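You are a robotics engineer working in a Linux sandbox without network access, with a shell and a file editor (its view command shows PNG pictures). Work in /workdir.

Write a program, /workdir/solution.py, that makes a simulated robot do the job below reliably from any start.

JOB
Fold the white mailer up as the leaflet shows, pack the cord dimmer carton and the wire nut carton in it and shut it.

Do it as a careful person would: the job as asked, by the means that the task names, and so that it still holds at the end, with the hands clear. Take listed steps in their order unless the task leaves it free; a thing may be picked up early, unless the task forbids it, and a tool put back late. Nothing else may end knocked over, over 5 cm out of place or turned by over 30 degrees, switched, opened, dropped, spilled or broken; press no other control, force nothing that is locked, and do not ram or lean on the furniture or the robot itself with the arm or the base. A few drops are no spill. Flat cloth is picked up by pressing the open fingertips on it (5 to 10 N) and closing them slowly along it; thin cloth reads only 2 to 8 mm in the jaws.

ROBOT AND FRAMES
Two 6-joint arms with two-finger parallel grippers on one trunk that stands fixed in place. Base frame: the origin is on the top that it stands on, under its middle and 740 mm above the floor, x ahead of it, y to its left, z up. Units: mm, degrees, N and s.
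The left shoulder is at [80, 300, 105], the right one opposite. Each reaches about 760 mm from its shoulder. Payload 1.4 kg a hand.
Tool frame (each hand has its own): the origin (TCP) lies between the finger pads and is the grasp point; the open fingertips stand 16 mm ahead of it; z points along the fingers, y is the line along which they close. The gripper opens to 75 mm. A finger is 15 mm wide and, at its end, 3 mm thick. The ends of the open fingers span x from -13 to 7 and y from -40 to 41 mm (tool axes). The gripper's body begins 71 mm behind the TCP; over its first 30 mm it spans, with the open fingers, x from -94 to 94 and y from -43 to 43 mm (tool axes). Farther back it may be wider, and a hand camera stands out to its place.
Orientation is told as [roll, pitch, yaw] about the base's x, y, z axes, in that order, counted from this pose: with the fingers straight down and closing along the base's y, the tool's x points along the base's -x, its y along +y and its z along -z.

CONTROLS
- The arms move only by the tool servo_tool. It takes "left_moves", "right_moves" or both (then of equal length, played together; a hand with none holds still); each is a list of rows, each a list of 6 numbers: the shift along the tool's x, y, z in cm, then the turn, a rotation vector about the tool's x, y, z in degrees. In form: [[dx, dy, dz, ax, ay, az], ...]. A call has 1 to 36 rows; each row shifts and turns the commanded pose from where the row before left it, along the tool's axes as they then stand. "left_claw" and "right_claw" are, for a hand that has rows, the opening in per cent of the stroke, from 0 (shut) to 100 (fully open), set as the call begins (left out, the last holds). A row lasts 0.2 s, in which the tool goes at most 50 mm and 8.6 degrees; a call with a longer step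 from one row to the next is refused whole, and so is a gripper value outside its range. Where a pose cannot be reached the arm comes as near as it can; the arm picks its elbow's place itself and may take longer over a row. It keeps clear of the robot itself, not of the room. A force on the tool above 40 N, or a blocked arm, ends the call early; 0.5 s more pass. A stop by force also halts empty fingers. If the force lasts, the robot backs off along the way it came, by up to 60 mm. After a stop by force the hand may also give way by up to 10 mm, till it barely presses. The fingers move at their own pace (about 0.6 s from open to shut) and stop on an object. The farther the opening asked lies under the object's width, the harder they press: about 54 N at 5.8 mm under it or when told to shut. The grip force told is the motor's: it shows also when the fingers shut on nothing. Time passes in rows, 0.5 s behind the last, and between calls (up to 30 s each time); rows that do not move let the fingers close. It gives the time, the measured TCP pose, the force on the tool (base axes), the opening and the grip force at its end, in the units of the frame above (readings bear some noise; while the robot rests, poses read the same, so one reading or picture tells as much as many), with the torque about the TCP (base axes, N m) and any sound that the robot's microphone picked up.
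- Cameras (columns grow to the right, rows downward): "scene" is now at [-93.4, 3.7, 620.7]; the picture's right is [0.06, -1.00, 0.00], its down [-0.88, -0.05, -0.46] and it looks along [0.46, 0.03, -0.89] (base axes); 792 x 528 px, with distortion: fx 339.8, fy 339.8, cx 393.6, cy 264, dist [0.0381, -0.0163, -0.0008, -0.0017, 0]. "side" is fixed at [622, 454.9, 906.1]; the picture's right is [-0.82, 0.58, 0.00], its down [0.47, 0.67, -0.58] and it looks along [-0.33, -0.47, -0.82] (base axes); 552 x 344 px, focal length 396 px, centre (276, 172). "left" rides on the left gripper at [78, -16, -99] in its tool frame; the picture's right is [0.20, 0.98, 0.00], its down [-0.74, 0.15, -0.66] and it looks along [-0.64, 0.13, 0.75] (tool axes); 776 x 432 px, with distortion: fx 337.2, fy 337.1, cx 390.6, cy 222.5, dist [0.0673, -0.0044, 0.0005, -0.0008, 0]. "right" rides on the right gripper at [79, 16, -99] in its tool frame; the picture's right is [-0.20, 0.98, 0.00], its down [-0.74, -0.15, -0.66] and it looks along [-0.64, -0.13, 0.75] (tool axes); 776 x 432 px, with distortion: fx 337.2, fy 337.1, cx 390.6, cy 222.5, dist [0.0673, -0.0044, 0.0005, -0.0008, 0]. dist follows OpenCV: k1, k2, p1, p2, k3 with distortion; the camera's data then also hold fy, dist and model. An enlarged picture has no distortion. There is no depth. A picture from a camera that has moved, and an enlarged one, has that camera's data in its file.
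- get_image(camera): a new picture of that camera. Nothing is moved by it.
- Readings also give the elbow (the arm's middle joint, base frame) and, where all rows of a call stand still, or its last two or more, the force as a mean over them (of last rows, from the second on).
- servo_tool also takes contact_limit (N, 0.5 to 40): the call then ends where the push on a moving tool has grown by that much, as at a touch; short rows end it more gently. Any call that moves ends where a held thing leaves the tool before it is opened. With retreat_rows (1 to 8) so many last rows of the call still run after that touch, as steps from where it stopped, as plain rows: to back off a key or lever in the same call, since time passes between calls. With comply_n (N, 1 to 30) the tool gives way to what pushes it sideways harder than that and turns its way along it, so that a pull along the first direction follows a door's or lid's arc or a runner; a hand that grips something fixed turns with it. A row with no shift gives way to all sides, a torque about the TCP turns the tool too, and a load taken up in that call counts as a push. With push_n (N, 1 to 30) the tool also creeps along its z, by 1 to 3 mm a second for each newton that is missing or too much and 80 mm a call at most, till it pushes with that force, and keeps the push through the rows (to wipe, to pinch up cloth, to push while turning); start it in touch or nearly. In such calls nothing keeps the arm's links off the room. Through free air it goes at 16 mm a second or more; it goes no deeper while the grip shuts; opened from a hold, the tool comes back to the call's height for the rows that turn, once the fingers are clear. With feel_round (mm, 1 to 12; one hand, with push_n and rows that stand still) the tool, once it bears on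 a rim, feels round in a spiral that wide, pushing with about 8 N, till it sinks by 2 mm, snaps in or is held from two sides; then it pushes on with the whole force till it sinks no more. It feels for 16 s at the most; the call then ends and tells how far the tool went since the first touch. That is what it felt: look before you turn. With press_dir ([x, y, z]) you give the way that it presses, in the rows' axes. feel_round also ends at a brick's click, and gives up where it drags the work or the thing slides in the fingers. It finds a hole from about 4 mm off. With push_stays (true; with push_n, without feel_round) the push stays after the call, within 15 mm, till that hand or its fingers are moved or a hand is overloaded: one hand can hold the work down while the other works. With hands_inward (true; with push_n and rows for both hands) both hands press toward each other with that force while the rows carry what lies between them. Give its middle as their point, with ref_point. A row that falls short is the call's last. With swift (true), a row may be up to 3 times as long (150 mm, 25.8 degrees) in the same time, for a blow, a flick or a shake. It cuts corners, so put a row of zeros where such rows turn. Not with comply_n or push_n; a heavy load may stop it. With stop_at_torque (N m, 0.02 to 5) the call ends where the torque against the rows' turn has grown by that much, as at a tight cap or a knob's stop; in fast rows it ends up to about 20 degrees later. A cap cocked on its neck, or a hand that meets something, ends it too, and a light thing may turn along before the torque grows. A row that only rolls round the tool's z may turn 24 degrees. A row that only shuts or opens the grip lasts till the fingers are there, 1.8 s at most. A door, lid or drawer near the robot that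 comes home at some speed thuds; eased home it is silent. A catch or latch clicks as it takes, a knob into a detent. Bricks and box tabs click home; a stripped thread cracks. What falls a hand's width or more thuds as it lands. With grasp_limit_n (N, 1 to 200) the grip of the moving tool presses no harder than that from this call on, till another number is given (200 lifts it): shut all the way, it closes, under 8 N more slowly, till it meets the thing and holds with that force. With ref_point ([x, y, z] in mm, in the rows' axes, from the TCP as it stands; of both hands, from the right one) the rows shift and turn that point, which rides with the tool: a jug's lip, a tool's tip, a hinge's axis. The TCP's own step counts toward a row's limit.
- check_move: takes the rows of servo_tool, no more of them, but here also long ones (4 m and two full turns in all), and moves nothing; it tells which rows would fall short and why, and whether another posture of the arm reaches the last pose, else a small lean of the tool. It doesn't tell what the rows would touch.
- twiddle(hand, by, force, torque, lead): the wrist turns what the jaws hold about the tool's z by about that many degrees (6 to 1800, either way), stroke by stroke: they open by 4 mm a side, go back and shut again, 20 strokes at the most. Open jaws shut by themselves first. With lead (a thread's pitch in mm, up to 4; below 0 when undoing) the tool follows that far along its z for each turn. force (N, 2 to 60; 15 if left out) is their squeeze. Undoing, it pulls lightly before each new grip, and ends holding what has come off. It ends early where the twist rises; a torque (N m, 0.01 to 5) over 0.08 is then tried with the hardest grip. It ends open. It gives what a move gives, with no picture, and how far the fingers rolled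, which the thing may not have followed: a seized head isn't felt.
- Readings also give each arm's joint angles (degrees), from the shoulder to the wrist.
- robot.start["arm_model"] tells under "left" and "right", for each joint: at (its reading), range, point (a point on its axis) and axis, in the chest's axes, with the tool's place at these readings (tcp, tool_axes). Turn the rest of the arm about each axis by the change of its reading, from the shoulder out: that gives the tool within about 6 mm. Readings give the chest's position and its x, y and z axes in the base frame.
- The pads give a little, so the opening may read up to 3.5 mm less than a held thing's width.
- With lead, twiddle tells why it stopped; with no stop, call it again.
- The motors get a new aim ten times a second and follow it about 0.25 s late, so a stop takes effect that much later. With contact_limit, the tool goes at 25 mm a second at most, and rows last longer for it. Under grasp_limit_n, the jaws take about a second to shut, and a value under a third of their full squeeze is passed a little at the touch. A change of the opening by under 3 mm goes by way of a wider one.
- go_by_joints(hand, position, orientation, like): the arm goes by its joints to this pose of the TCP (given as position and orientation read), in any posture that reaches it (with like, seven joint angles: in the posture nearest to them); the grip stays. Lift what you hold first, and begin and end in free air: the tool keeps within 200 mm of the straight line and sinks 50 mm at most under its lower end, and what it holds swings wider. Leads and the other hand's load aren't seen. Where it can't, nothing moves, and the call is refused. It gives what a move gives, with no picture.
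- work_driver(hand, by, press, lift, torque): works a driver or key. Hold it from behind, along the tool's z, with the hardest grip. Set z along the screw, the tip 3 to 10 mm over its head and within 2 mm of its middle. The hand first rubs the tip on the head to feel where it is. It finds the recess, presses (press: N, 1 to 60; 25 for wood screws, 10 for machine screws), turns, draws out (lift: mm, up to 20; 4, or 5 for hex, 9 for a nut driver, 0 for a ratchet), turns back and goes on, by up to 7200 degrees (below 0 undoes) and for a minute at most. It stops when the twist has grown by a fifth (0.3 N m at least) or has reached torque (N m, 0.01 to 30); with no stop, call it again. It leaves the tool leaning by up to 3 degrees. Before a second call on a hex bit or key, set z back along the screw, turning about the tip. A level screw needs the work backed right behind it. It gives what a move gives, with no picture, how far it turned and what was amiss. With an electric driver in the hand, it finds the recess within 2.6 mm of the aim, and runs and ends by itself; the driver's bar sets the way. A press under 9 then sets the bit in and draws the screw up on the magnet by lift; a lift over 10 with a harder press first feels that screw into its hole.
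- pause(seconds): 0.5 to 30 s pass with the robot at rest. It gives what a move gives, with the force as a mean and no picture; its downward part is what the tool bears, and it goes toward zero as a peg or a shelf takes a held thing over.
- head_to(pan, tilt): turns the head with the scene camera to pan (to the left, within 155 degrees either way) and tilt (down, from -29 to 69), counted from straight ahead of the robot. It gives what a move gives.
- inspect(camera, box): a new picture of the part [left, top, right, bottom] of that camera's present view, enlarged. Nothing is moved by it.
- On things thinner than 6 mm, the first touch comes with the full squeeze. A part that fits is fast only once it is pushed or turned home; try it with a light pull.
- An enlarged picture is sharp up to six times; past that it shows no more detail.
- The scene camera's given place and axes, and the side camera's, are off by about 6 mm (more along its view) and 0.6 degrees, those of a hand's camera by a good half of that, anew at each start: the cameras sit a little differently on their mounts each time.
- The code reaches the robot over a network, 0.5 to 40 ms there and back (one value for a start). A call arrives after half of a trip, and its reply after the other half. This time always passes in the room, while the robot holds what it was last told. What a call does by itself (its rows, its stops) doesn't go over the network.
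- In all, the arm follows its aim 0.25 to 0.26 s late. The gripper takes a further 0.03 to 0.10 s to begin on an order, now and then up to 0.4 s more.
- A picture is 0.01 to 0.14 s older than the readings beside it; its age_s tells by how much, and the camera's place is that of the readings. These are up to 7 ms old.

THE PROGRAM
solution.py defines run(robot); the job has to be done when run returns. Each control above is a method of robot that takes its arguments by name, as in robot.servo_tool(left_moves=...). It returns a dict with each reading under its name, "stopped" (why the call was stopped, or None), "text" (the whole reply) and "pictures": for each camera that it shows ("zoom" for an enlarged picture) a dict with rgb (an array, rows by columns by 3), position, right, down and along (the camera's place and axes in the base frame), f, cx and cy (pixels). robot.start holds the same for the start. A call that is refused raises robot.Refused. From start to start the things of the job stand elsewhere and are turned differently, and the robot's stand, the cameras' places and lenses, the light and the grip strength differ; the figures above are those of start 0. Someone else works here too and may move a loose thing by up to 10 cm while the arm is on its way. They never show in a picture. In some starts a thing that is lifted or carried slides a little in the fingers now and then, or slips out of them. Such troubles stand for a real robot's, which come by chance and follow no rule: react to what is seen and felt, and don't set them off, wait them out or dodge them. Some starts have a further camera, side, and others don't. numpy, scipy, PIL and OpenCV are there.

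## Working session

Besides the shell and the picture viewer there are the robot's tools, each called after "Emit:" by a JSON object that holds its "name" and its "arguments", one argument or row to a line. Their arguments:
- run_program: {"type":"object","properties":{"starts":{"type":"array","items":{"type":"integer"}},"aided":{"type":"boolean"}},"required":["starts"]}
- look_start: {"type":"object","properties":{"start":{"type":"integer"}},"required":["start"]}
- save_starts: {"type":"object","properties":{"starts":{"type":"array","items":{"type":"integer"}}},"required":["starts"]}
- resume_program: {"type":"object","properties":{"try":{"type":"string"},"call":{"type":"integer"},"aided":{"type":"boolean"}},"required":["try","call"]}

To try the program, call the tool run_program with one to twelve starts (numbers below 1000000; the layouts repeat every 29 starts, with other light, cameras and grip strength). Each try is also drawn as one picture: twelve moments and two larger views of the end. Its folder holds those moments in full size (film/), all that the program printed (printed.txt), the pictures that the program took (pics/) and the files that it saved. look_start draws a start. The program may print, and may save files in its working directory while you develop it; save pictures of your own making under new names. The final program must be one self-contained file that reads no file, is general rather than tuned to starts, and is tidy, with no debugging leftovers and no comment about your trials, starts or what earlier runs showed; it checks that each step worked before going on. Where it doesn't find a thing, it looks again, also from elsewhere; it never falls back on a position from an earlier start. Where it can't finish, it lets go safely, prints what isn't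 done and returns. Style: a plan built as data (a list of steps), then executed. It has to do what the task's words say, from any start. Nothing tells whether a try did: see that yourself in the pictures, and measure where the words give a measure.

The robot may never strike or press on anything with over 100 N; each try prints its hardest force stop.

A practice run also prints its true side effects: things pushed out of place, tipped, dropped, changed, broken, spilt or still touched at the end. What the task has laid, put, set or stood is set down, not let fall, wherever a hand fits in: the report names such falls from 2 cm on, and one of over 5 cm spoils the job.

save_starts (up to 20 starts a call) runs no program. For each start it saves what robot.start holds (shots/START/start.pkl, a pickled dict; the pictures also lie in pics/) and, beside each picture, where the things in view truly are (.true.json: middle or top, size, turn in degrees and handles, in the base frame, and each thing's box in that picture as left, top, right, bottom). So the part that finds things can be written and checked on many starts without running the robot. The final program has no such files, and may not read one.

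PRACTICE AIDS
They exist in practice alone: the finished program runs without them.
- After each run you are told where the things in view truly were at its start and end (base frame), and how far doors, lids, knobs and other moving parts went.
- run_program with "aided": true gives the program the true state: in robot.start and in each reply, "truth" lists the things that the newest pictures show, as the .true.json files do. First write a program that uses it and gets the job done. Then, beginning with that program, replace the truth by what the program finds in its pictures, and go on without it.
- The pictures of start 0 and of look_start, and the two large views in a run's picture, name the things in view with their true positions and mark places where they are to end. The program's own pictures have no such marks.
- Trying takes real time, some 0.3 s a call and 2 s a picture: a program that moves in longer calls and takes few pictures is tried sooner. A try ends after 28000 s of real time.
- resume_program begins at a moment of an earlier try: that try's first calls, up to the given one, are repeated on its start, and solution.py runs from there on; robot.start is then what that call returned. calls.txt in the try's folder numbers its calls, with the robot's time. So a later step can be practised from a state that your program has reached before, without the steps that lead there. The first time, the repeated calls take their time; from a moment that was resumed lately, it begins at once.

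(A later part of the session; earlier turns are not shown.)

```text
truly, at the end (base frame, mm): white mailer middle [293.0, -1.0, 2.0], turned -89.0 degrees; cord dimmer carton middle [287.0, -1.0, 12.0], turned 90.0 degrees; white mailer inside top [297.0, -1.0, 3.0], turned -89.0 degrees; wire nut carton middle [290.0, -1.0, 30.0], turned 92.0 degrees; white mailer left wall top middle [292.0, 85.0, 64.0], turned to 91.6 degrees (shut 90.0, open 0.0); white mailer right wall top middle [294.0, -86.0, 64.0], turned to 94.9 degrees (shut 90.0, open 0.0); white mailer left outer wall middle [292.0, 88.0, 33.0], turned to 89.6 degrees (shut 90.0, open 0.0); white mailer right outer wall middle [294.0, -89.0, 33.0], turned to 89.6 degrees (shut 90.0, open 0.0); white mailer left front ear middle [262.0, 84.0, 32.0], turned to 89.4 degrees (shut 90.0, open 0.0); white mailer right front ear middle [264.0, -86.0, 32.0], turned to 89.4 degrees (shut 90.0, open 0.0); white mailer left lid wing middle [292.0, 76.0, 42.0], turned to 91.0 degrees (shut 90.0, open 0.0); white mailer left inner wall middle [292.0, 81.0, 34.0], turned to 87.7 degrees (shut 90.0, open 0.0); white mailer left back ear middle [320.0, 85.0, 31.0], turned to 89.5 degrees (shut 90.0, open 0.0); white mailer right lid wing middle [294.0, -77.0, 42.0], turned to 91.2 degrees (shut 90.0, open 0.0); white mailer right inner wall middle [294.0, -82.0, 33.0], turned to 84.4 degrees (shut 90.0, open 0.0); white mailer right back ear middle [322.0, -85.0, 31.0], turned to 89.5 degrees (shut 90.0, open 0.0)
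truly, parts that move: white mailer left inner wall turns from 90 (shut) to 0 (open) degrees: -0 at the start, -0 to 111.7 on the way, 87.7 at the end; white mailer left wall top turns from 90 (shut) to 0 (open) degrees: -0 at the start, -0.7 to 98.4 on the way, 91.6 at the end; white mailer right inner wall turns from 90 (shut) to 0 (open) degrees: -0 at the start, -0 to 109.6 on the way, 84.4 at the end; white mailer left outer wall turns from 90 (shut) to 0 (open) degrees: -0 at the start, -0.3 to 90.4 on the way, 89.6 at the end; white mailer left front ear turns from 90 (shut) to 0 (open) degrees: -0 at the start, -48.1 to 148.7 on the way, 89.4 at the end; white mailer right wall top turns from 90 (shut) to 0 (open) degrees: -0 at the start, -0.7 to 99 on the way, 94.9 at the end; white mailer left back ear turns from 90 (shut) to 0 (open) degrees: 0 at the start, -0.1 to 147.1 on the way, 89.5 at the end; white mailer right outer wall turns from 90 (shut) to 0 (open) degrees: -0 at the start, -4.8 to 90.4 on the way, 89.6 at the end
The mailer is folded, packed and shut.

start 211: the program ran to its end; ended at 738 s after 408 calls; force stops 1, the hardest at 40 N; side effects: none; picture: runs/086_start211/film.png
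truly, at the start (base frame, mm): white mailer middle [220.0, 127.0, 2.0], turned 118.0 degrees; cord dimmer carton middle [178.0, 535.0, 9.0], turned 16.0 degrees; white mailer inside top [217.0, 126.0, 3.0], turned 118.0 degrees; wire nut carton middle [188.0, -189.0, 9.0], turned -55.0 degrees; white mailer right front ear middle [242.0, 261.0, 2.0], turned to -0.0 degrees (shut 90.0, open 0.0); white mailer front wall middle [293.0, 166.0, 2.0], turned to 0.0 degrees (shut 90.0, open 0.0); white mailer left front ear middle [343.0, 71.0, 2.0], turned to -0.0 degrees (shut 90.0, open 0.0); white mailer right outer wall middle [164.0, 233.0, 2.0], turned to -0.0 degrees (shut 90.0, open 0.0); white mailer right wall top middle [148.0, 264.0, 2.0], turned to -0.0 degrees (shut 90.0, open 0.0); white mailer right inner wall middle [132.0, 294.0, 2.0], turned to -0.0 degrees (shut 90.0, open 0.0); white mailer left inner wall middle [309.0, -39.0, 2.0], turned to -0.0 degrees (shut 90.0, open 0.0); white mailer left outer wall middle [277.0, 22.0, 2.0], turned to -0.0 degrees (shut 90.0, open 0.0); white mailer left wall top middle [293.0, -9.0, 2.0], turned to -0.0 degrees (shut 90.0, open 0.0); white mailer right back ear middle [98.0, 184.0, 2.0], turned to 0.0 degrees (shut 90.0, open 0.0); white mailer back wall middle [147.0, 88.0, 2.0], turned to -0.0 degrees (shut 90.0, open 0.0); white mailer left back ear middle [199.0, -6.0, 2.0], turned to 0.0 degrees (shut 90.0, open 0.0)
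truly, at the end (base frame, mm): white mailer middle [285.0, 5.0, 2.0], turned -89.0 degrees; cord dimmer carton middle [283.0, 6.0, 12.0], turned -90.0 degrees; white mailer inside top [289.0, 5.0, 3.0], turned -89.0 degrees; wire nut carton middle [280.0, 4.0, 30.0], turned 92.0 degrees; white mailer left wall top middle [284.0, 90.0, 64.0], turned to 91.9 degrees (shut 90.0, open 0.0); white mailer right wall top middle [286.0, -80.0, 64.0], turned to 94.6 degrees (shut 90.0, open 0.0); white mailer left outer wall middle [284.0, 94.0, 33.0], turned to 89.6 degrees (shut 90.0, open 0.0); white mailer left front ear middle [253.0, 90.0, 33.0], turned to 89.4 degrees (shut 90.0, open 0.0); white mailer right outer wall middle [286.0, -83.0, 33.0], turned to 89.6 degrees (shut 90.0, open 0.0); white mailer right front ear middle [255.0, -80.0, 33.0], turned to 89.4 degrees (shut 90.0, open 0.0); white mailer left inner wall middle [284.0, 87.0, 34.0], turned to 87.4 degrees (shut 90.0, open 0.0); white mailer left lid wing middle [285.0, 82.0, 39.0], turned to 90.4 degrees (shut 90.0, open 0.0); white mailer left back ear middle [312.0, 91.0, 31.0], turned to 89.5 degrees (shut 90.0, open 0.0); white mailer right inner wall middle [286.0, -76.0, 33.0], turned to 84.7 degrees (shut 90.0, open 0.0); white mailer right lid wing middle [287.0, -71.0, 39.0], turned to 91.1 degrees (shut 90.0, open 0.0); white mailer right back ear middle [314.0, -80.0, 31.0], turned to 89.5 degrees (shut 90.0, open 0.0)
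truly, parts that move: white mailer right front ear turns from 90 (shut) to 0 (open) degrees: -0 at the start, -46.2 to 149.1 on the way, 89.4 at the end; white mailer front wall turns from 90 (shut) to 0 (open) degrees: 0 at the start, -24 to 153.1 on the way, 86.8 at the end; white mailer left front ear turns from 90 (shut) to 0 (open) degrees: -0 at the start, -46.2 to 148.4 on the way, 89.4 at the end; white mailer right outer wall turns from 90 (shut) to 0 (open) degrees: -0 at the start, -4 to 90.4 on the way, 89.6 at the end; white mailer right wall top turns from 90 (shut) to 0 (open) degrees: -0 at the start, -0.8 to 98.9 on the way, 94.6 at the end; white mailer right inner wall turns from 90 (shut) to 0 (open) degrees: -0 at the start, -0 to 109.7 on the way, 84.7 at the end; white mailer left inner wall turns from 90 (shut) to 0 (open) degrees: -0 at the start, -0 to 110.1 on the way, 87.4 at the end; white mailer left outer wall turns from 90 (shut) to 0 (open) degrees: -0 at the start, -0.7 to 90.4 on the way, 89.6 at the end
make room by the wire nut carton: stopped in row 28 (right hand): the held thing left the tool; the commanded pose is now the measured one; trying again
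The mailer is folded, packed and shut.
```

```bash
cd /workdir; cp solution.py /tmp/solution_086.py; mkdir -p bak; cp solution.py bak/solution_086.py; cp -r src bak/src_086
ls runs/086_start210 runs/086_start210/film; cat > dev/ends.py <<'E'
import sys,glob,cv2,numpy as np
ims=[]
for d in sorted(glob.glob('/workdir/runs/%s_start*'%sys.argv[1])):
    z=sorted(glob.glob(d+'/pics/*zoom.png')) or sorted(glob.glob(d+'/pics/*scene.png'))
    im=cv2.resize(cv2.imread(z[-1]),(396,264),interpolation=cv2.INTER_AREA); cv2.putText(im,d.split('start')[1],(5,20),0,.6,(0,255,0),2); ims.append(im)
while len(ims)%4: ims.append(ims[0]*0)
cv2.imwrite('/workdir/pics/t.png',np.vstack([np.hstack(ims[k:k+4]) for k in range(0,len(ims),4)]))
E
python3 dev/ends.py 086
```

```text
runs/086_start210:
calls.txt
film
film.png
pics
printed.txt
solution.py

runs/086_start210/film:
00_0s.png
01_31s.png
02_67s.png
03_81s.png
04_114s.png
05_179s.png
06_231s.png
07_319s.png
08_466s.png
09_606s.png
10_672s.png
11_775s.png
```

View /workdir/pics/t.png

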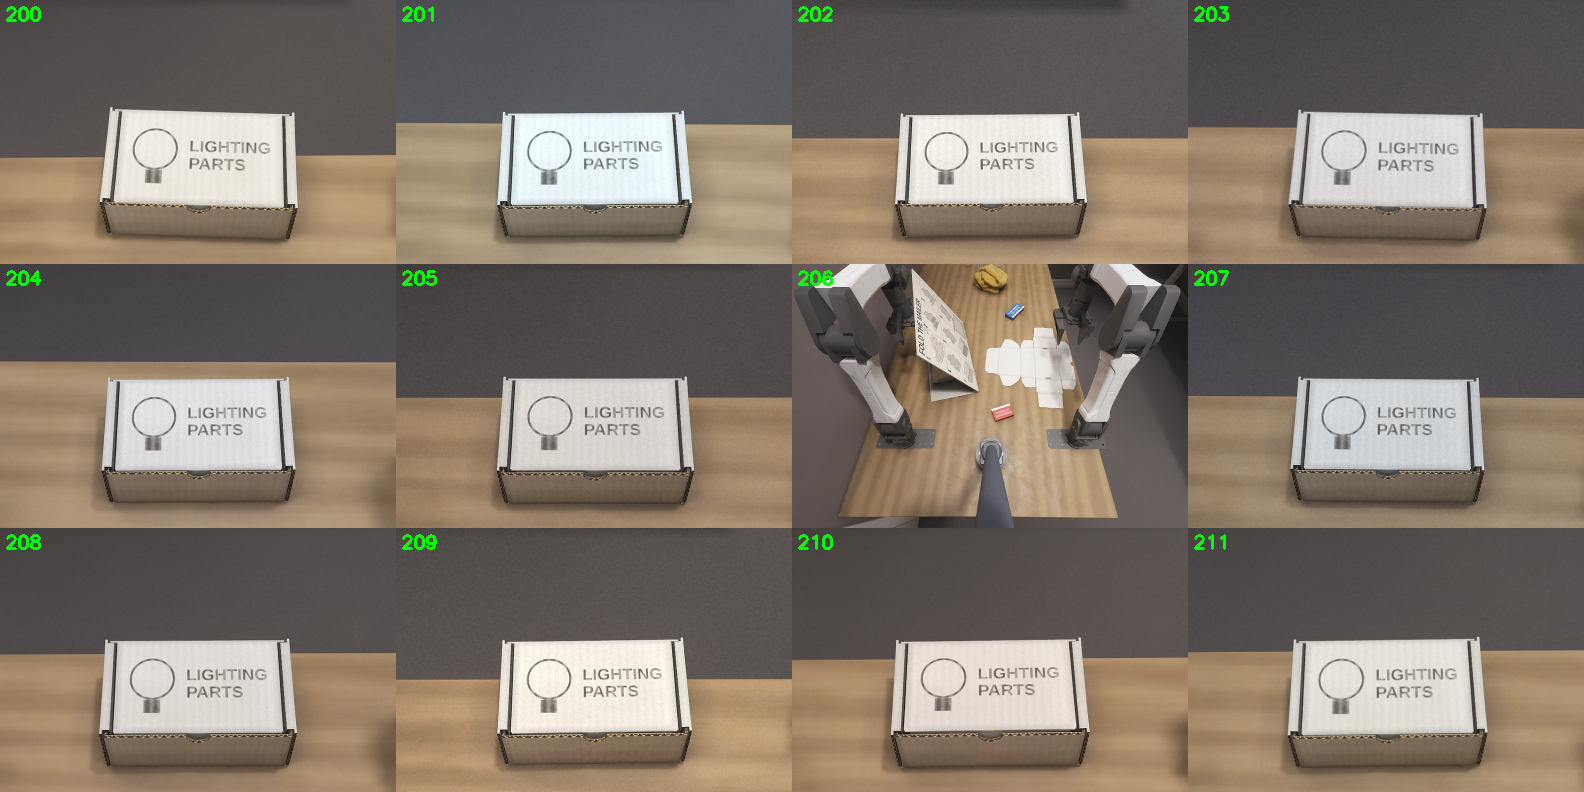

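```bash
cd /workdir && cmp solution.py bak/solution_086.py && echo same && wc -l solution.py src/*.py
```

```text
same
  1730 solution.py
   239 src/a_geom.py
   175 src/b_rig.py
    52 src/c_card.py
   250 src/d_see.py
    82 src/e_cal.py
   167 src/f_job.py
   243 src/g_ready.py
   301 src/h_fold.py
   160 src/i_shut.py
    61 src/j_plan.py
  3460 total
```

```bash
cd /workdir && cat src/a_geom.py src/b_rig.py src/c_card.py
```

```text
import itertools
import re
from collections import Counter, namedtuple
from contextlib import contextmanager, suppress
from functools import cached_property

import cv2
import numpy as np
from scipy.optimize import least_squares
from scipy.spatial import ConvexHull
from scipy.spatial.distance import cdist
from scipy.spatial.transform import Rotation


class Trouble(Exception):
    """A step did not go as it should."""


class Stuck(Exception):
    """The job cannot go on."""


# ---------------------------------------------------------------- poses

X, Y, Z = np.eye(3)


def unit(v):
    v = np.asarray(v, float)
    return v / np.linalg.norm(v)


def pose(p=(0, 0, 0), R=np.eye(3)):
    T = np.eye(4)
    T[:3, :3], T[:3, 3] = R, p
    return T


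def rot(axis, degrees):
    return cv2.Rodrigues(unit(axis) * np.radians(degrees))[0]


def turn(point, axis, degrees):
    """The turn about a line."""
    R = rot(axis, degrees)
    return pose(np.asarray(point, float) - R @ point, R)


def twist(x):
    return pose(x[:3], cv2.Rodrigues(np.radians(x[3:6]))[0])


def untwist(T):
    return np.r_[T[:3, 3], np.degrees(cv2.Rodrigues(T[:3, :3])[0][:, 0])]


def flat(x, y, yaw):
    return pose((x, y, 0), rot(Z, yaw))


def yaw_of(T):
    return np.degrees(np.arctan2(T[1, 0], T[0, 0]))


def inv(T):
    return pose(-T[:3, :3].T @ T[:3, 3], T[:3, :3].T)


def apply(T, points):
    return np.asarray(points, float) @ T[:3, :3].T + T[:3, 3]


def gap(A, B):
    """Millimetres and degrees between two poses."""
    d = untwist(inv(A) @ B)
    return np.linalg.norm(d[:3]), np.linalg.norm(d[3:])


def line(A, B, mm=30, deg=7):
    """Poses from A (left out) to B, at most mm and deg apart."""
    d, a = gap(A, B)
    n = max(1, int(np.ceil(max(d / mm, a / deg))))
    step = untwist(inv(A) @ B)
    return [A @ twist(step * (i + 1) / n) for i in range(n)]


def raised(T, dz):
    return pose((0, 0, dz)) @ T


def block(x, y, z):
    return np.array(list(itertools.product(x, y, z)), float)


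def distance(points, a, b):
    """How near the points come to the stretch from a to b."""
    points, way = points - a, np.subtract(b, a)
    return np.linalg.norm(points - np.outer(np.clip(points @ way / (way @ way + 1e-9), 0, 1), way), axis=1).min()


# ---------------------------------------------------------------- arm kinematics

SIDE = {'left': 1, 'right': -1}
OTHER = {'left': 'right', 'right': 'left'}
LOW = np.array([-148, -88, 2, -88, 2, -118.])
HIGH = np.array([173, 118, 175, 88, 178, 118.])
STIFFNESS = np.array([300, 400, 300, 14, 14, 8.5]) * 1000
SAG = np.array([0, 1.3, 0, 7, 5, 0]) / 1000
MAST = (0, 0, 0), (-160, 0, 540)
PLATE = np.array([35, 100, 3])
UPPER, FORE, FORE_BEND, WRIST, HAND_Z, HAND_X = 264.0, 252.25, 13.76, 74.0, 166.3, 44.0


def joints_for(hand, T):
    """The joint angles for a tool pose; the elbow's is below its range if the pose is too far."""
    s, R = SIDE[hand], T[:3, :3]
    wrist = T[:3, 3] - HAND_Z * R[:, 2] - HAND_X * R[:, 0] - [60, 300 * s, 105]
    swing = np.arctan2(wrist[1], wrist[0])
    out = np.array([np.cos(swing), np.sin(swing), 0])
    across = np.array([-out[1], out[0], 0])
    pitch = (np.arctan2(R[:, 2] @ out, R[2, 2]) + np.pi / 4) % (2 * np.pi) - np.pi / 4
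    r, z = wrist @ out - 20 - WRIST * np.sin(pitch), wrist[2] - WRIST * np.cos(pitch)
    c = (r * r + z * z - UPPER ** 2 - FORE ** 2) / (2 * UPPER * FORE)
    bend = np.arccos(np.clip(c, -1, 1))
    shoulder = np.arctan2(r, z) - np.arctan2(FORE * np.sin(bend), UPPER + FORE * np.cos(bend))
    elbow = bend + np.radians(FORE_BEND)
    back = np.sin(pitch) * Z - np.cos(pitch) * out
    roll = np.arctan2(R[:, 1] @ back, -R[:, 0] @ back)
    tilt = np.pi / 2 + s * np.arcsin(np.clip(R[:, 2] @ across, -1, 1))
    q = np.degrees([-s * swing, shoulder, elbow, pitch - shoulder - elbow, tilt, -s * roll])
    if abs(c) > 1:
        q[2] = -100
    return q


def links(hand, q):
    """The frames from the arm's foot to its tool."""
    s = SIDE[hand]
    frames = [pose((60, 300 * s, 105), rot(Z, -s * q[0]))]
    for p, axis, angle in (((20, 0, 0), Y, q[1]), ((0, 0, UPPER), Y, q[2] - FORE_BEND),
                           ((0, 0, FORE), Y, q[3] + FORE_BEND), ((0, 0, WRIST), X, -s * (q[4] - 90)),
                           ((0, 0, 0), Z, -s * q[5]), ((HAND_X, 0, HAND_Z), Z, 0)):
        frames.append(frames[-1] @ pose(p, rot(axis, angle)))
    return frames


def sag(q):
    """How far the hand's weight bends each joint beyond its reading."""
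    upper, fore, pitch, tilt = np.radians([q[1], q[1] + q[2] - FORE_BEND, q[1:4].sum(), q[4] - 90])
    wrist = (WRIST + 76 * np.cos(tilt)) * np.sin(pitch)
    reach = UPPER * np.sin(upper) + FORE * np.sin(fore) + wrist
    return SAG * [0, reach, 0, wrist, 76 * np.sin(tilt) * np.cos(pitch), 0]


def read_pose(reply, hand):
    R = Rotation.from_euler('xyz', reply[hand + '_orientation'], degrees=True).as_matrix()
    return pose(reply[hand + '_position'], R @ np.diag([-1., 1., -1.]))


def hand_parts(width):
    """The fingers, the gripper's body, the wrist and the camera as convex sets of points in the tool's frame."""
    outline = (7, 16, 2), (-4, 16, 2), (7, -60, 26), (-44, -59, 26), (-96, -58, 26)
    fingers = [np.array([(x, s * (width / 2 + y), z) for x, z, thick in outline for y in (0, thick)]) for s in (1, -1)]
    camera = np.array([(x, y, z) for x, z in ((0, -105), (62, -106), (86, -84), (107, -108), (81, -130)) for y in (-30, 30)])
    return fingers + [block((-96, -44, 7), (-45, 45), (-90, -62)), block((-75, -13), (-31, 31), (-195, -90)), camera]


HAND = np.vstack(hand_parts(75))


class Arm:
    """One arm, with what its readings are off by: in the joints, at the foot and at the camera."""

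    def __init__(self, hand):
        self.hand, self.foot = hand, np.array([60, 300 * SIDE[hand], 0])
        self.errors = np.zeros((3, 6))

    def joints(self, T):
        q = joints_for(self.hand, inv(twist(self.errors[1])) @ T) - self.errors[0]
        return q - sag(q - sag(q))

    def at(self, q):
        return twist(self.errors[1]) @ links(self.hand, q + sag(q) + self.errors[0])[-1]

    def margin(self, T):
        q = self.joints(T)
        return min((q - LOW).min(), (HIGH - q).min())

    def within(self, T):
        """T, or if it lies just beyond the joints' ranges, the nearest pose that does not."""
        if self.margin(T) > 0.5:
            return T
        near = self.at(least_squares(lambda q: untwist(inv(T) @ self.at(q)) * [3, 3, 3, 1, 1, 1],
                                     np.clip(self.joints(T), LOW + 1, HIGH - 1), bounds=(LOW + 0.5, HIGH - 0.5)).x)
        if np.greater(gap(T, near), (3, 8)).any():
            raise Trouble('a pose is out of the %s arm\'s reach' % self.hand)
        return near

    def room(self, T):
        """The least of the joints' margin and the hand's distance from its own arm, its base plate and the mast."""
        q, points = self.joints(T), apply(T, HAND)
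        frames = links(self.hand, q)
        shoulder, elbow = (F[:3, 3] for F in frames[1:3])
        motor = apply(frames[3], [(-75, 0, 74)])
        plate = np.linalg.norm(np.maximum(abs(points - self.foot) - PLATE, 0), axis=1).min()
        return min((q - LOW).min(), (HIGH - q).min(), distance(points, self.foot, self.foot + 125 * Z) - 66, plate - 10,
                   distance(points, shoulder, elbow) - 45, distance(points, *MAST) - 50, distance(motor, *MAST) - 85)

    def between(self, A, B):
        """Poses from A (left out) to B, joint by joint."""
        a, b = self.joints(A), self.joints(B)
        for n in itertools.count(max(1, int(abs(b - a).max() / 12))):
            path = [self.at(a + (b - a) * k / n) for k in range(n + 1)]
            if all(np.less(gap(P, Q), (42, 8)).all() for P, Q in zip(path, path[1:])):
                return path[1:]

    def along(self, A, B, bulge=0):
        """Poses from A (left out) to B that keep the hand's height and its lean, on a curve round the arm's foot."""
        path, (a, b) = self.between(A, B), (apply(T, TIP)[2] for T in (A, B))
        shares = np.linspace(0, 1, len(path) + 1)[1:]
        return [pose(unit((T[:3, 3] - self.foot) * [1, 1, 0]) * bulge * np.sin(np.pi * share))
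                @ raised(T, a + (b - a) * share - apply(T, TIP)[2]) for share, T in zip(shares, path)]

    def clearance(self, path):
        """How well the hand keeps clear of the table and the robot on this path; below zero it does not."""
        low = [apply(T, HAND)[:, 2].min() for T in path]
        return min(min(low) - min(low[0] - 6, low[-1] - 6, 30), min(map(self.room, path)) + 10)

    def true(self, reading):
        return self.at(joints_for(self.hand, reading))

    def reading(self, T):
        return links(self.hand, self.joints(T))[-1]

    def loaded(self, T, force, at=(1, 0, 16)):
        """Where to aim so that the soft joints rest at T while the tool's point `at` exerts this force."""
        q, point = self.joints(T), apply(T, at)
        slope = np.array([apply(self.at(q + 0.01 * e), at) - point for e in np.eye(6)]) / np.radians(0.01)
        return self.at(q + np.degrees(slope @ force / STIFFNESS))


# ---------------------------------------------------------------- driving the arms

TIP = (1, 0, 16)


def rows_through(aims):
    return [(untwist(inv(A) @ B) * [.1, .1, .1, 1, 1, 1]).tolist() for A, B in zip(aims, aims[1:])]


class Rig:
    """The robot, commanded in true poses."""

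    def __init__(self, robot):
        self.robot, self.reply = robot, robot.start
        self.arm = {h: Arm(h) for h in SIDE}
        self.aim = {h: read_pose(self.reply, h) for h in SIDE}
        self.clicks = 0

    def now(self, hand):
        return self.arm[hand].true(read_pose(self.reply, hand))

    def goal(self, hand):
        return self.arm[hand].true(self.aim[hand])

    def width(self, hand):
        return self.reply[hand + '_width']

    def can_follow(self, hand, path):
        """Asks the robot whether the arm would get along this path without meeting itself."""
        aims = [self.arm[hand].reading(T) for T in path[::-1 - len(path) // 36][::-1]]
        return (min(map(self.arm[hand].margin, path)) > 0.5
                and 'fall short' not in self.robot.check_move(**{hand + '_moves': rows_through([self.aim[hand]] + aims)})['text'])

    def play(self, paths, widths=None, strict=False, **options):
        """Runs one list of poses for each hand. Unless it is strict, the move goes on
        where card leaves the fingers, and once after a stop by force."""
        rows, stops = {}, 0
        for hand, path in paths.items():
            aims = [self.aim[hand]] + [self.arm[hand].reading(self.arm[hand].within(T)) for T in path]
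            rows[hand] = [T for A, B in zip(aims, aims[1:]) for T in line(A, B, 49, 8.55)]
        while any(rows.values()):
            count, call = min(36, max(len(r) for r in rows.values())), dict(options)
            for hand, aims in rows.items():
                rows[hand] = aims = aims + (aims[-1:] or [self.aim[hand]]) * (count - len(aims))
                call[hand + '_moves'] = rows_through([self.aim[hand]] + aims[:count])
                if widths and hand in widths:
                    call[hand + '_claw'] = float(np.clip(widths[hand] / 0.75, 0, 100))
            self.reply = self.robot.servo_tool(**call)
            options.pop('grasp_limit_n', None)
            stop, short = self.reply['stopped'], 'out of reach' in self.reply['text']
            if stop:
                rows = {hand: rows.get(hand, [self.aim[hand]] * count) for hand in SIDE}
            for hand, aims in rows.items():
                self.aim[hand] = read_pose(self.reply, hand) if stop or short else aims[count - 1]
            self.clicks += 'click' in self.reply['text']
            if short:
                raise Trouble('an arm fell short of its pose')
            if not stop:
                rows = {hand: aims[count:] for hand, aims in rows.items()}
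                continue
            stops += 1
            if strict or stops > (3 if 'left the tool' in stop else 1):
                raise Trouble(stop)
            row = re.search(r'row (\d+)', stop)
            k = min(int(row[1]), count) - 1 if row else count - 1
            rows = {hand: line(self.aim[hand], aims[k], 10) + aims[k + 1:] for hand, aims in rows.items()}

    def go(self, hand, *poses, width=None, mm=30, deg=7, **options):
        """Moves one hand straight through the poses."""
        path = [self.goal(hand)]
        for T in poses:
            path += line(path[-1], T, mm, deg)
        self.play({hand: path[1:]}, None if width is None else {hand: width}, **options)

    def lower(self, hand, T):
        """Goes down to T gently. A touch on the last few millimetres is as it should be."""
        try:
            self.go(hand, T, strict=True, contact_limit=20)
        except Trouble:
            if gap(self.now(hand), T)[0] > 7:
                raise

    def grip(self, hand, width, force=200, rows=3):
        self.play({hand: [self.goal(hand)] * rows}, {hand: width}, grasp_limit_n=force)

    def go_both(self, targets, widths=None, mm=30, deg=7):
        """Moves the hands straight to their poses, at the same time."""
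        self.play({h: line(self.goal(h), T, mm, deg) for h, T in targets.items()}, widths)

    def travel(self, targets, widths=None):
        """Moves the hands through free air, joint by joint."""
        self.play({h: self.arm[h].between(self.goal(h), T) for h, T in targets.items()}, widths)

    def anchor(self, hand, goal=None):
        """Tells the arm its aim (or a new goal) outright, so that no error of the steps before stays in it."""
        T = self.aim[hand] if goal is None else self.arm[hand].reading(goal)
        angles = Rotation.from_matrix(T[:3, :3] @ np.diag([-1., 1., -1.])).as_euler('xyz', degrees=True)
        self.reply = self.robot.go_by_joints(hand=hand, position=T[:3, 3].tolist(), orientation=angles.tolist(),
                                             like=np.ravel(self.reply[hand + '_joint angles']).tolist())
        self.aim[hand] = T

    def steer(self, paths, axes=(1, 1, 1), rows=4, rounds=3, most=30):
        """Follows the paths against a load: along `axes`, what the tips trail by is added to the aim."""
        lead = {h: np.zeros(3) for h in paths}
        count = max(len(p) for p in paths.values())
        for first in range(0, count + rounds * rows, rows):
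            parts = {h: p[first:first + rows] or p[-1:] for h, p in paths.items()}
            self.play({h: [pose(lead[h]) @ T for T in part] for h, part in parts.items()})
            trail = {h: (apply(part[-1], TIP) - apply(self.now(h), TIP)) * axes for h, part in parts.items()}
            worst = max(np.linalg.norm(t) for t in trail.values())
            if first + rows >= count and worst < 1.2:
                break
            for hand in paths:
                lead[hand] += trail[hand]
                lead[hand] *= min(1, most / (np.linalg.norm(lead[hand]) + 1e-9))
        return worst

    def wait(self, seconds):
        self.reply = self.robot.pause(seconds=seconds)


def tool(point, side, lean=(0, 0), at=TIP):
    """The tool pose that has its point `at` on `point`, its x toward `side`, and leans toward x and y."""
    z = -unit([np.tan(np.radians(lean[0])), np.tan(np.radians(lean[1])), 1])
    x = unit(np.asarray(side, float) - z * (z @ side))
    R = np.column_stack([x, np.cross(z, x), z])
    return pose(np.asarray(point, float) - R @ at, R)


def toward(azimuth):
    return np.array([np.cos(np.radians(azimuth)), np.sin(np.radians(azimuth)), 0])


def leaning(azimuth, tilt, spin):
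    """The axes of a tool that stands with its x toward `spin` and is then leant toward `azimuth`."""
    return rot(toward(azimuth + 90), tilt) @ np.column_stack([toward(spin), toward(spin - 90), -Z])


def placed(point, R, at=TIP):
    return pose(np.asarray(point, float) - R @ at, R)


def pointing(point, back, side):
    """The tool with its tip on `point`, its wrist toward `back` and its x toward `side`."""
    z = -unit(back)
    x = unit(np.asarray(side, float) - z * (z @ side))
    return placed(point, np.column_stack([x, np.cross(z, x), z]))


def poking(point, normal, R):
    """The shut tool with its tip against a face at `point`."""
    tip = np.array([(x, y, 16) for x in (-4, 7) for y in (-2, 2)]) @ R.T
    middle = tip.mean(0)
    return pose(point - middle + normal * ((middle - tip) @ normal).max(), R)


def backed(T, mm):
    return T @ pose((0, 0, -mm))


def sided(hand, T):
    """A pose of the left hand, or its mirror image for the right one."""
    mirror = np.diag([1., SIDE[hand], 1, 1])
    return mirror @ T @ mirror


def level(T):
    return flat(T[0, 3], T[1, 3], yaw_of(T))


def parked(hand, swung=0):
    """A pose in which the arm leaves the work in view; it can be swung outward about its foot."""
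    return sided(hand, turn((60, 300, 0), Z, swung) @ placed((270, 300, 150), leaning(180, 30, 120)))


# ---------------------------------------------------------------- the mailer
# Its frame lies under the middle of its floor, x toward the front wall. Outlines are those of the flat blank.
# Left and right are as seen from before the front wall.

def both_halves(half):
    return half + [(x, -y) for x, y in reversed(half)]


def mailer_panels():
    """For each panel: its parent, a point on its crease, the crease's axis and its outline."""
    panels = {
        'floor': (None, None, None, both_halves([(51.5, 88.3), (-51.5, 88.3)])),
        'front': ('floor', (51.5, 0), -Y, both_halves([(114.6, 85), (51.5, 85)])),
        'back': ('floor', (-51.5, 0), Y, both_halves([(-51.5, 85), (-114.5, 85)])),
        'lid': ('back', (-114.5, 0), Y, both_halves([(-114.5, 77), (-213.6, 77)])),
        'flap': ('lid', (-213.6, 0), Y, both_halves([(-213.6, 72.7), (-252, 72.7), (-266, 66.8), (-271.9, 53)]))}
    ear = [(112.8, 85), (111.3, 108.3), (97, 132.7), (54.5, 132.7), (54.5, 85)]
    for hand, s in SIDE.items():
        for name, parent, y, outline in (
                ('front ear', 'front', 85, ear),
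                ('back ear', 'back', 85, [(-x, y) for x, y in reversed(ear)]),
                ('outer', 'floor', 88.3, [(53.4, 88.3), (53.4, 151.3), (-53.4, 151.3), (-53.4, 88.3)]),
                ('top', hand + ' outer', 151.3, [(49.4, 151.3), (49.4, 158), (-49.4, 158), (-49.4, 151.3)]),
                ('inner', hand + ' top', 158, [(49.4, 158), (46.3, 219.65), (-46.3, 219.65), (-49.4, 158)]),
                ('wing', 'lid', 77, [(-116.7, 77), (-121.5, 94), (-131.1, 108), (-144.3, 120.6), (-160, 131.1),
                                     (-189.2, 131.1), (-208.5, 77)])):
            panels[hand + ' ' + name] = (parent, (0, -s * y), -s * X, [(a, -s * b) for a, b in outline])
    return panels


PANELS = mailer_panels()


def folded(angles):
    """For each panel, the pose that takes it from the flat blank to where these crease angles put it."""
    frames = {}
    for name, (parent, point, axis, _) in PANELS.items():
        frames[name] = frames[parent] if parent else np.eye(4)
        if angles.get(name):
            frames[name] = frames[name] @ turn((*point, 1.5), axis, angles[name])
    return frames


def placed_panels(box, angles):
    return box @ np.array(list(folded(angles).values()))


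def lineage(name):
    """A panel and those that it hangs on."""
    return [name] + lineage(PANELS[name][0]) if name else []
```

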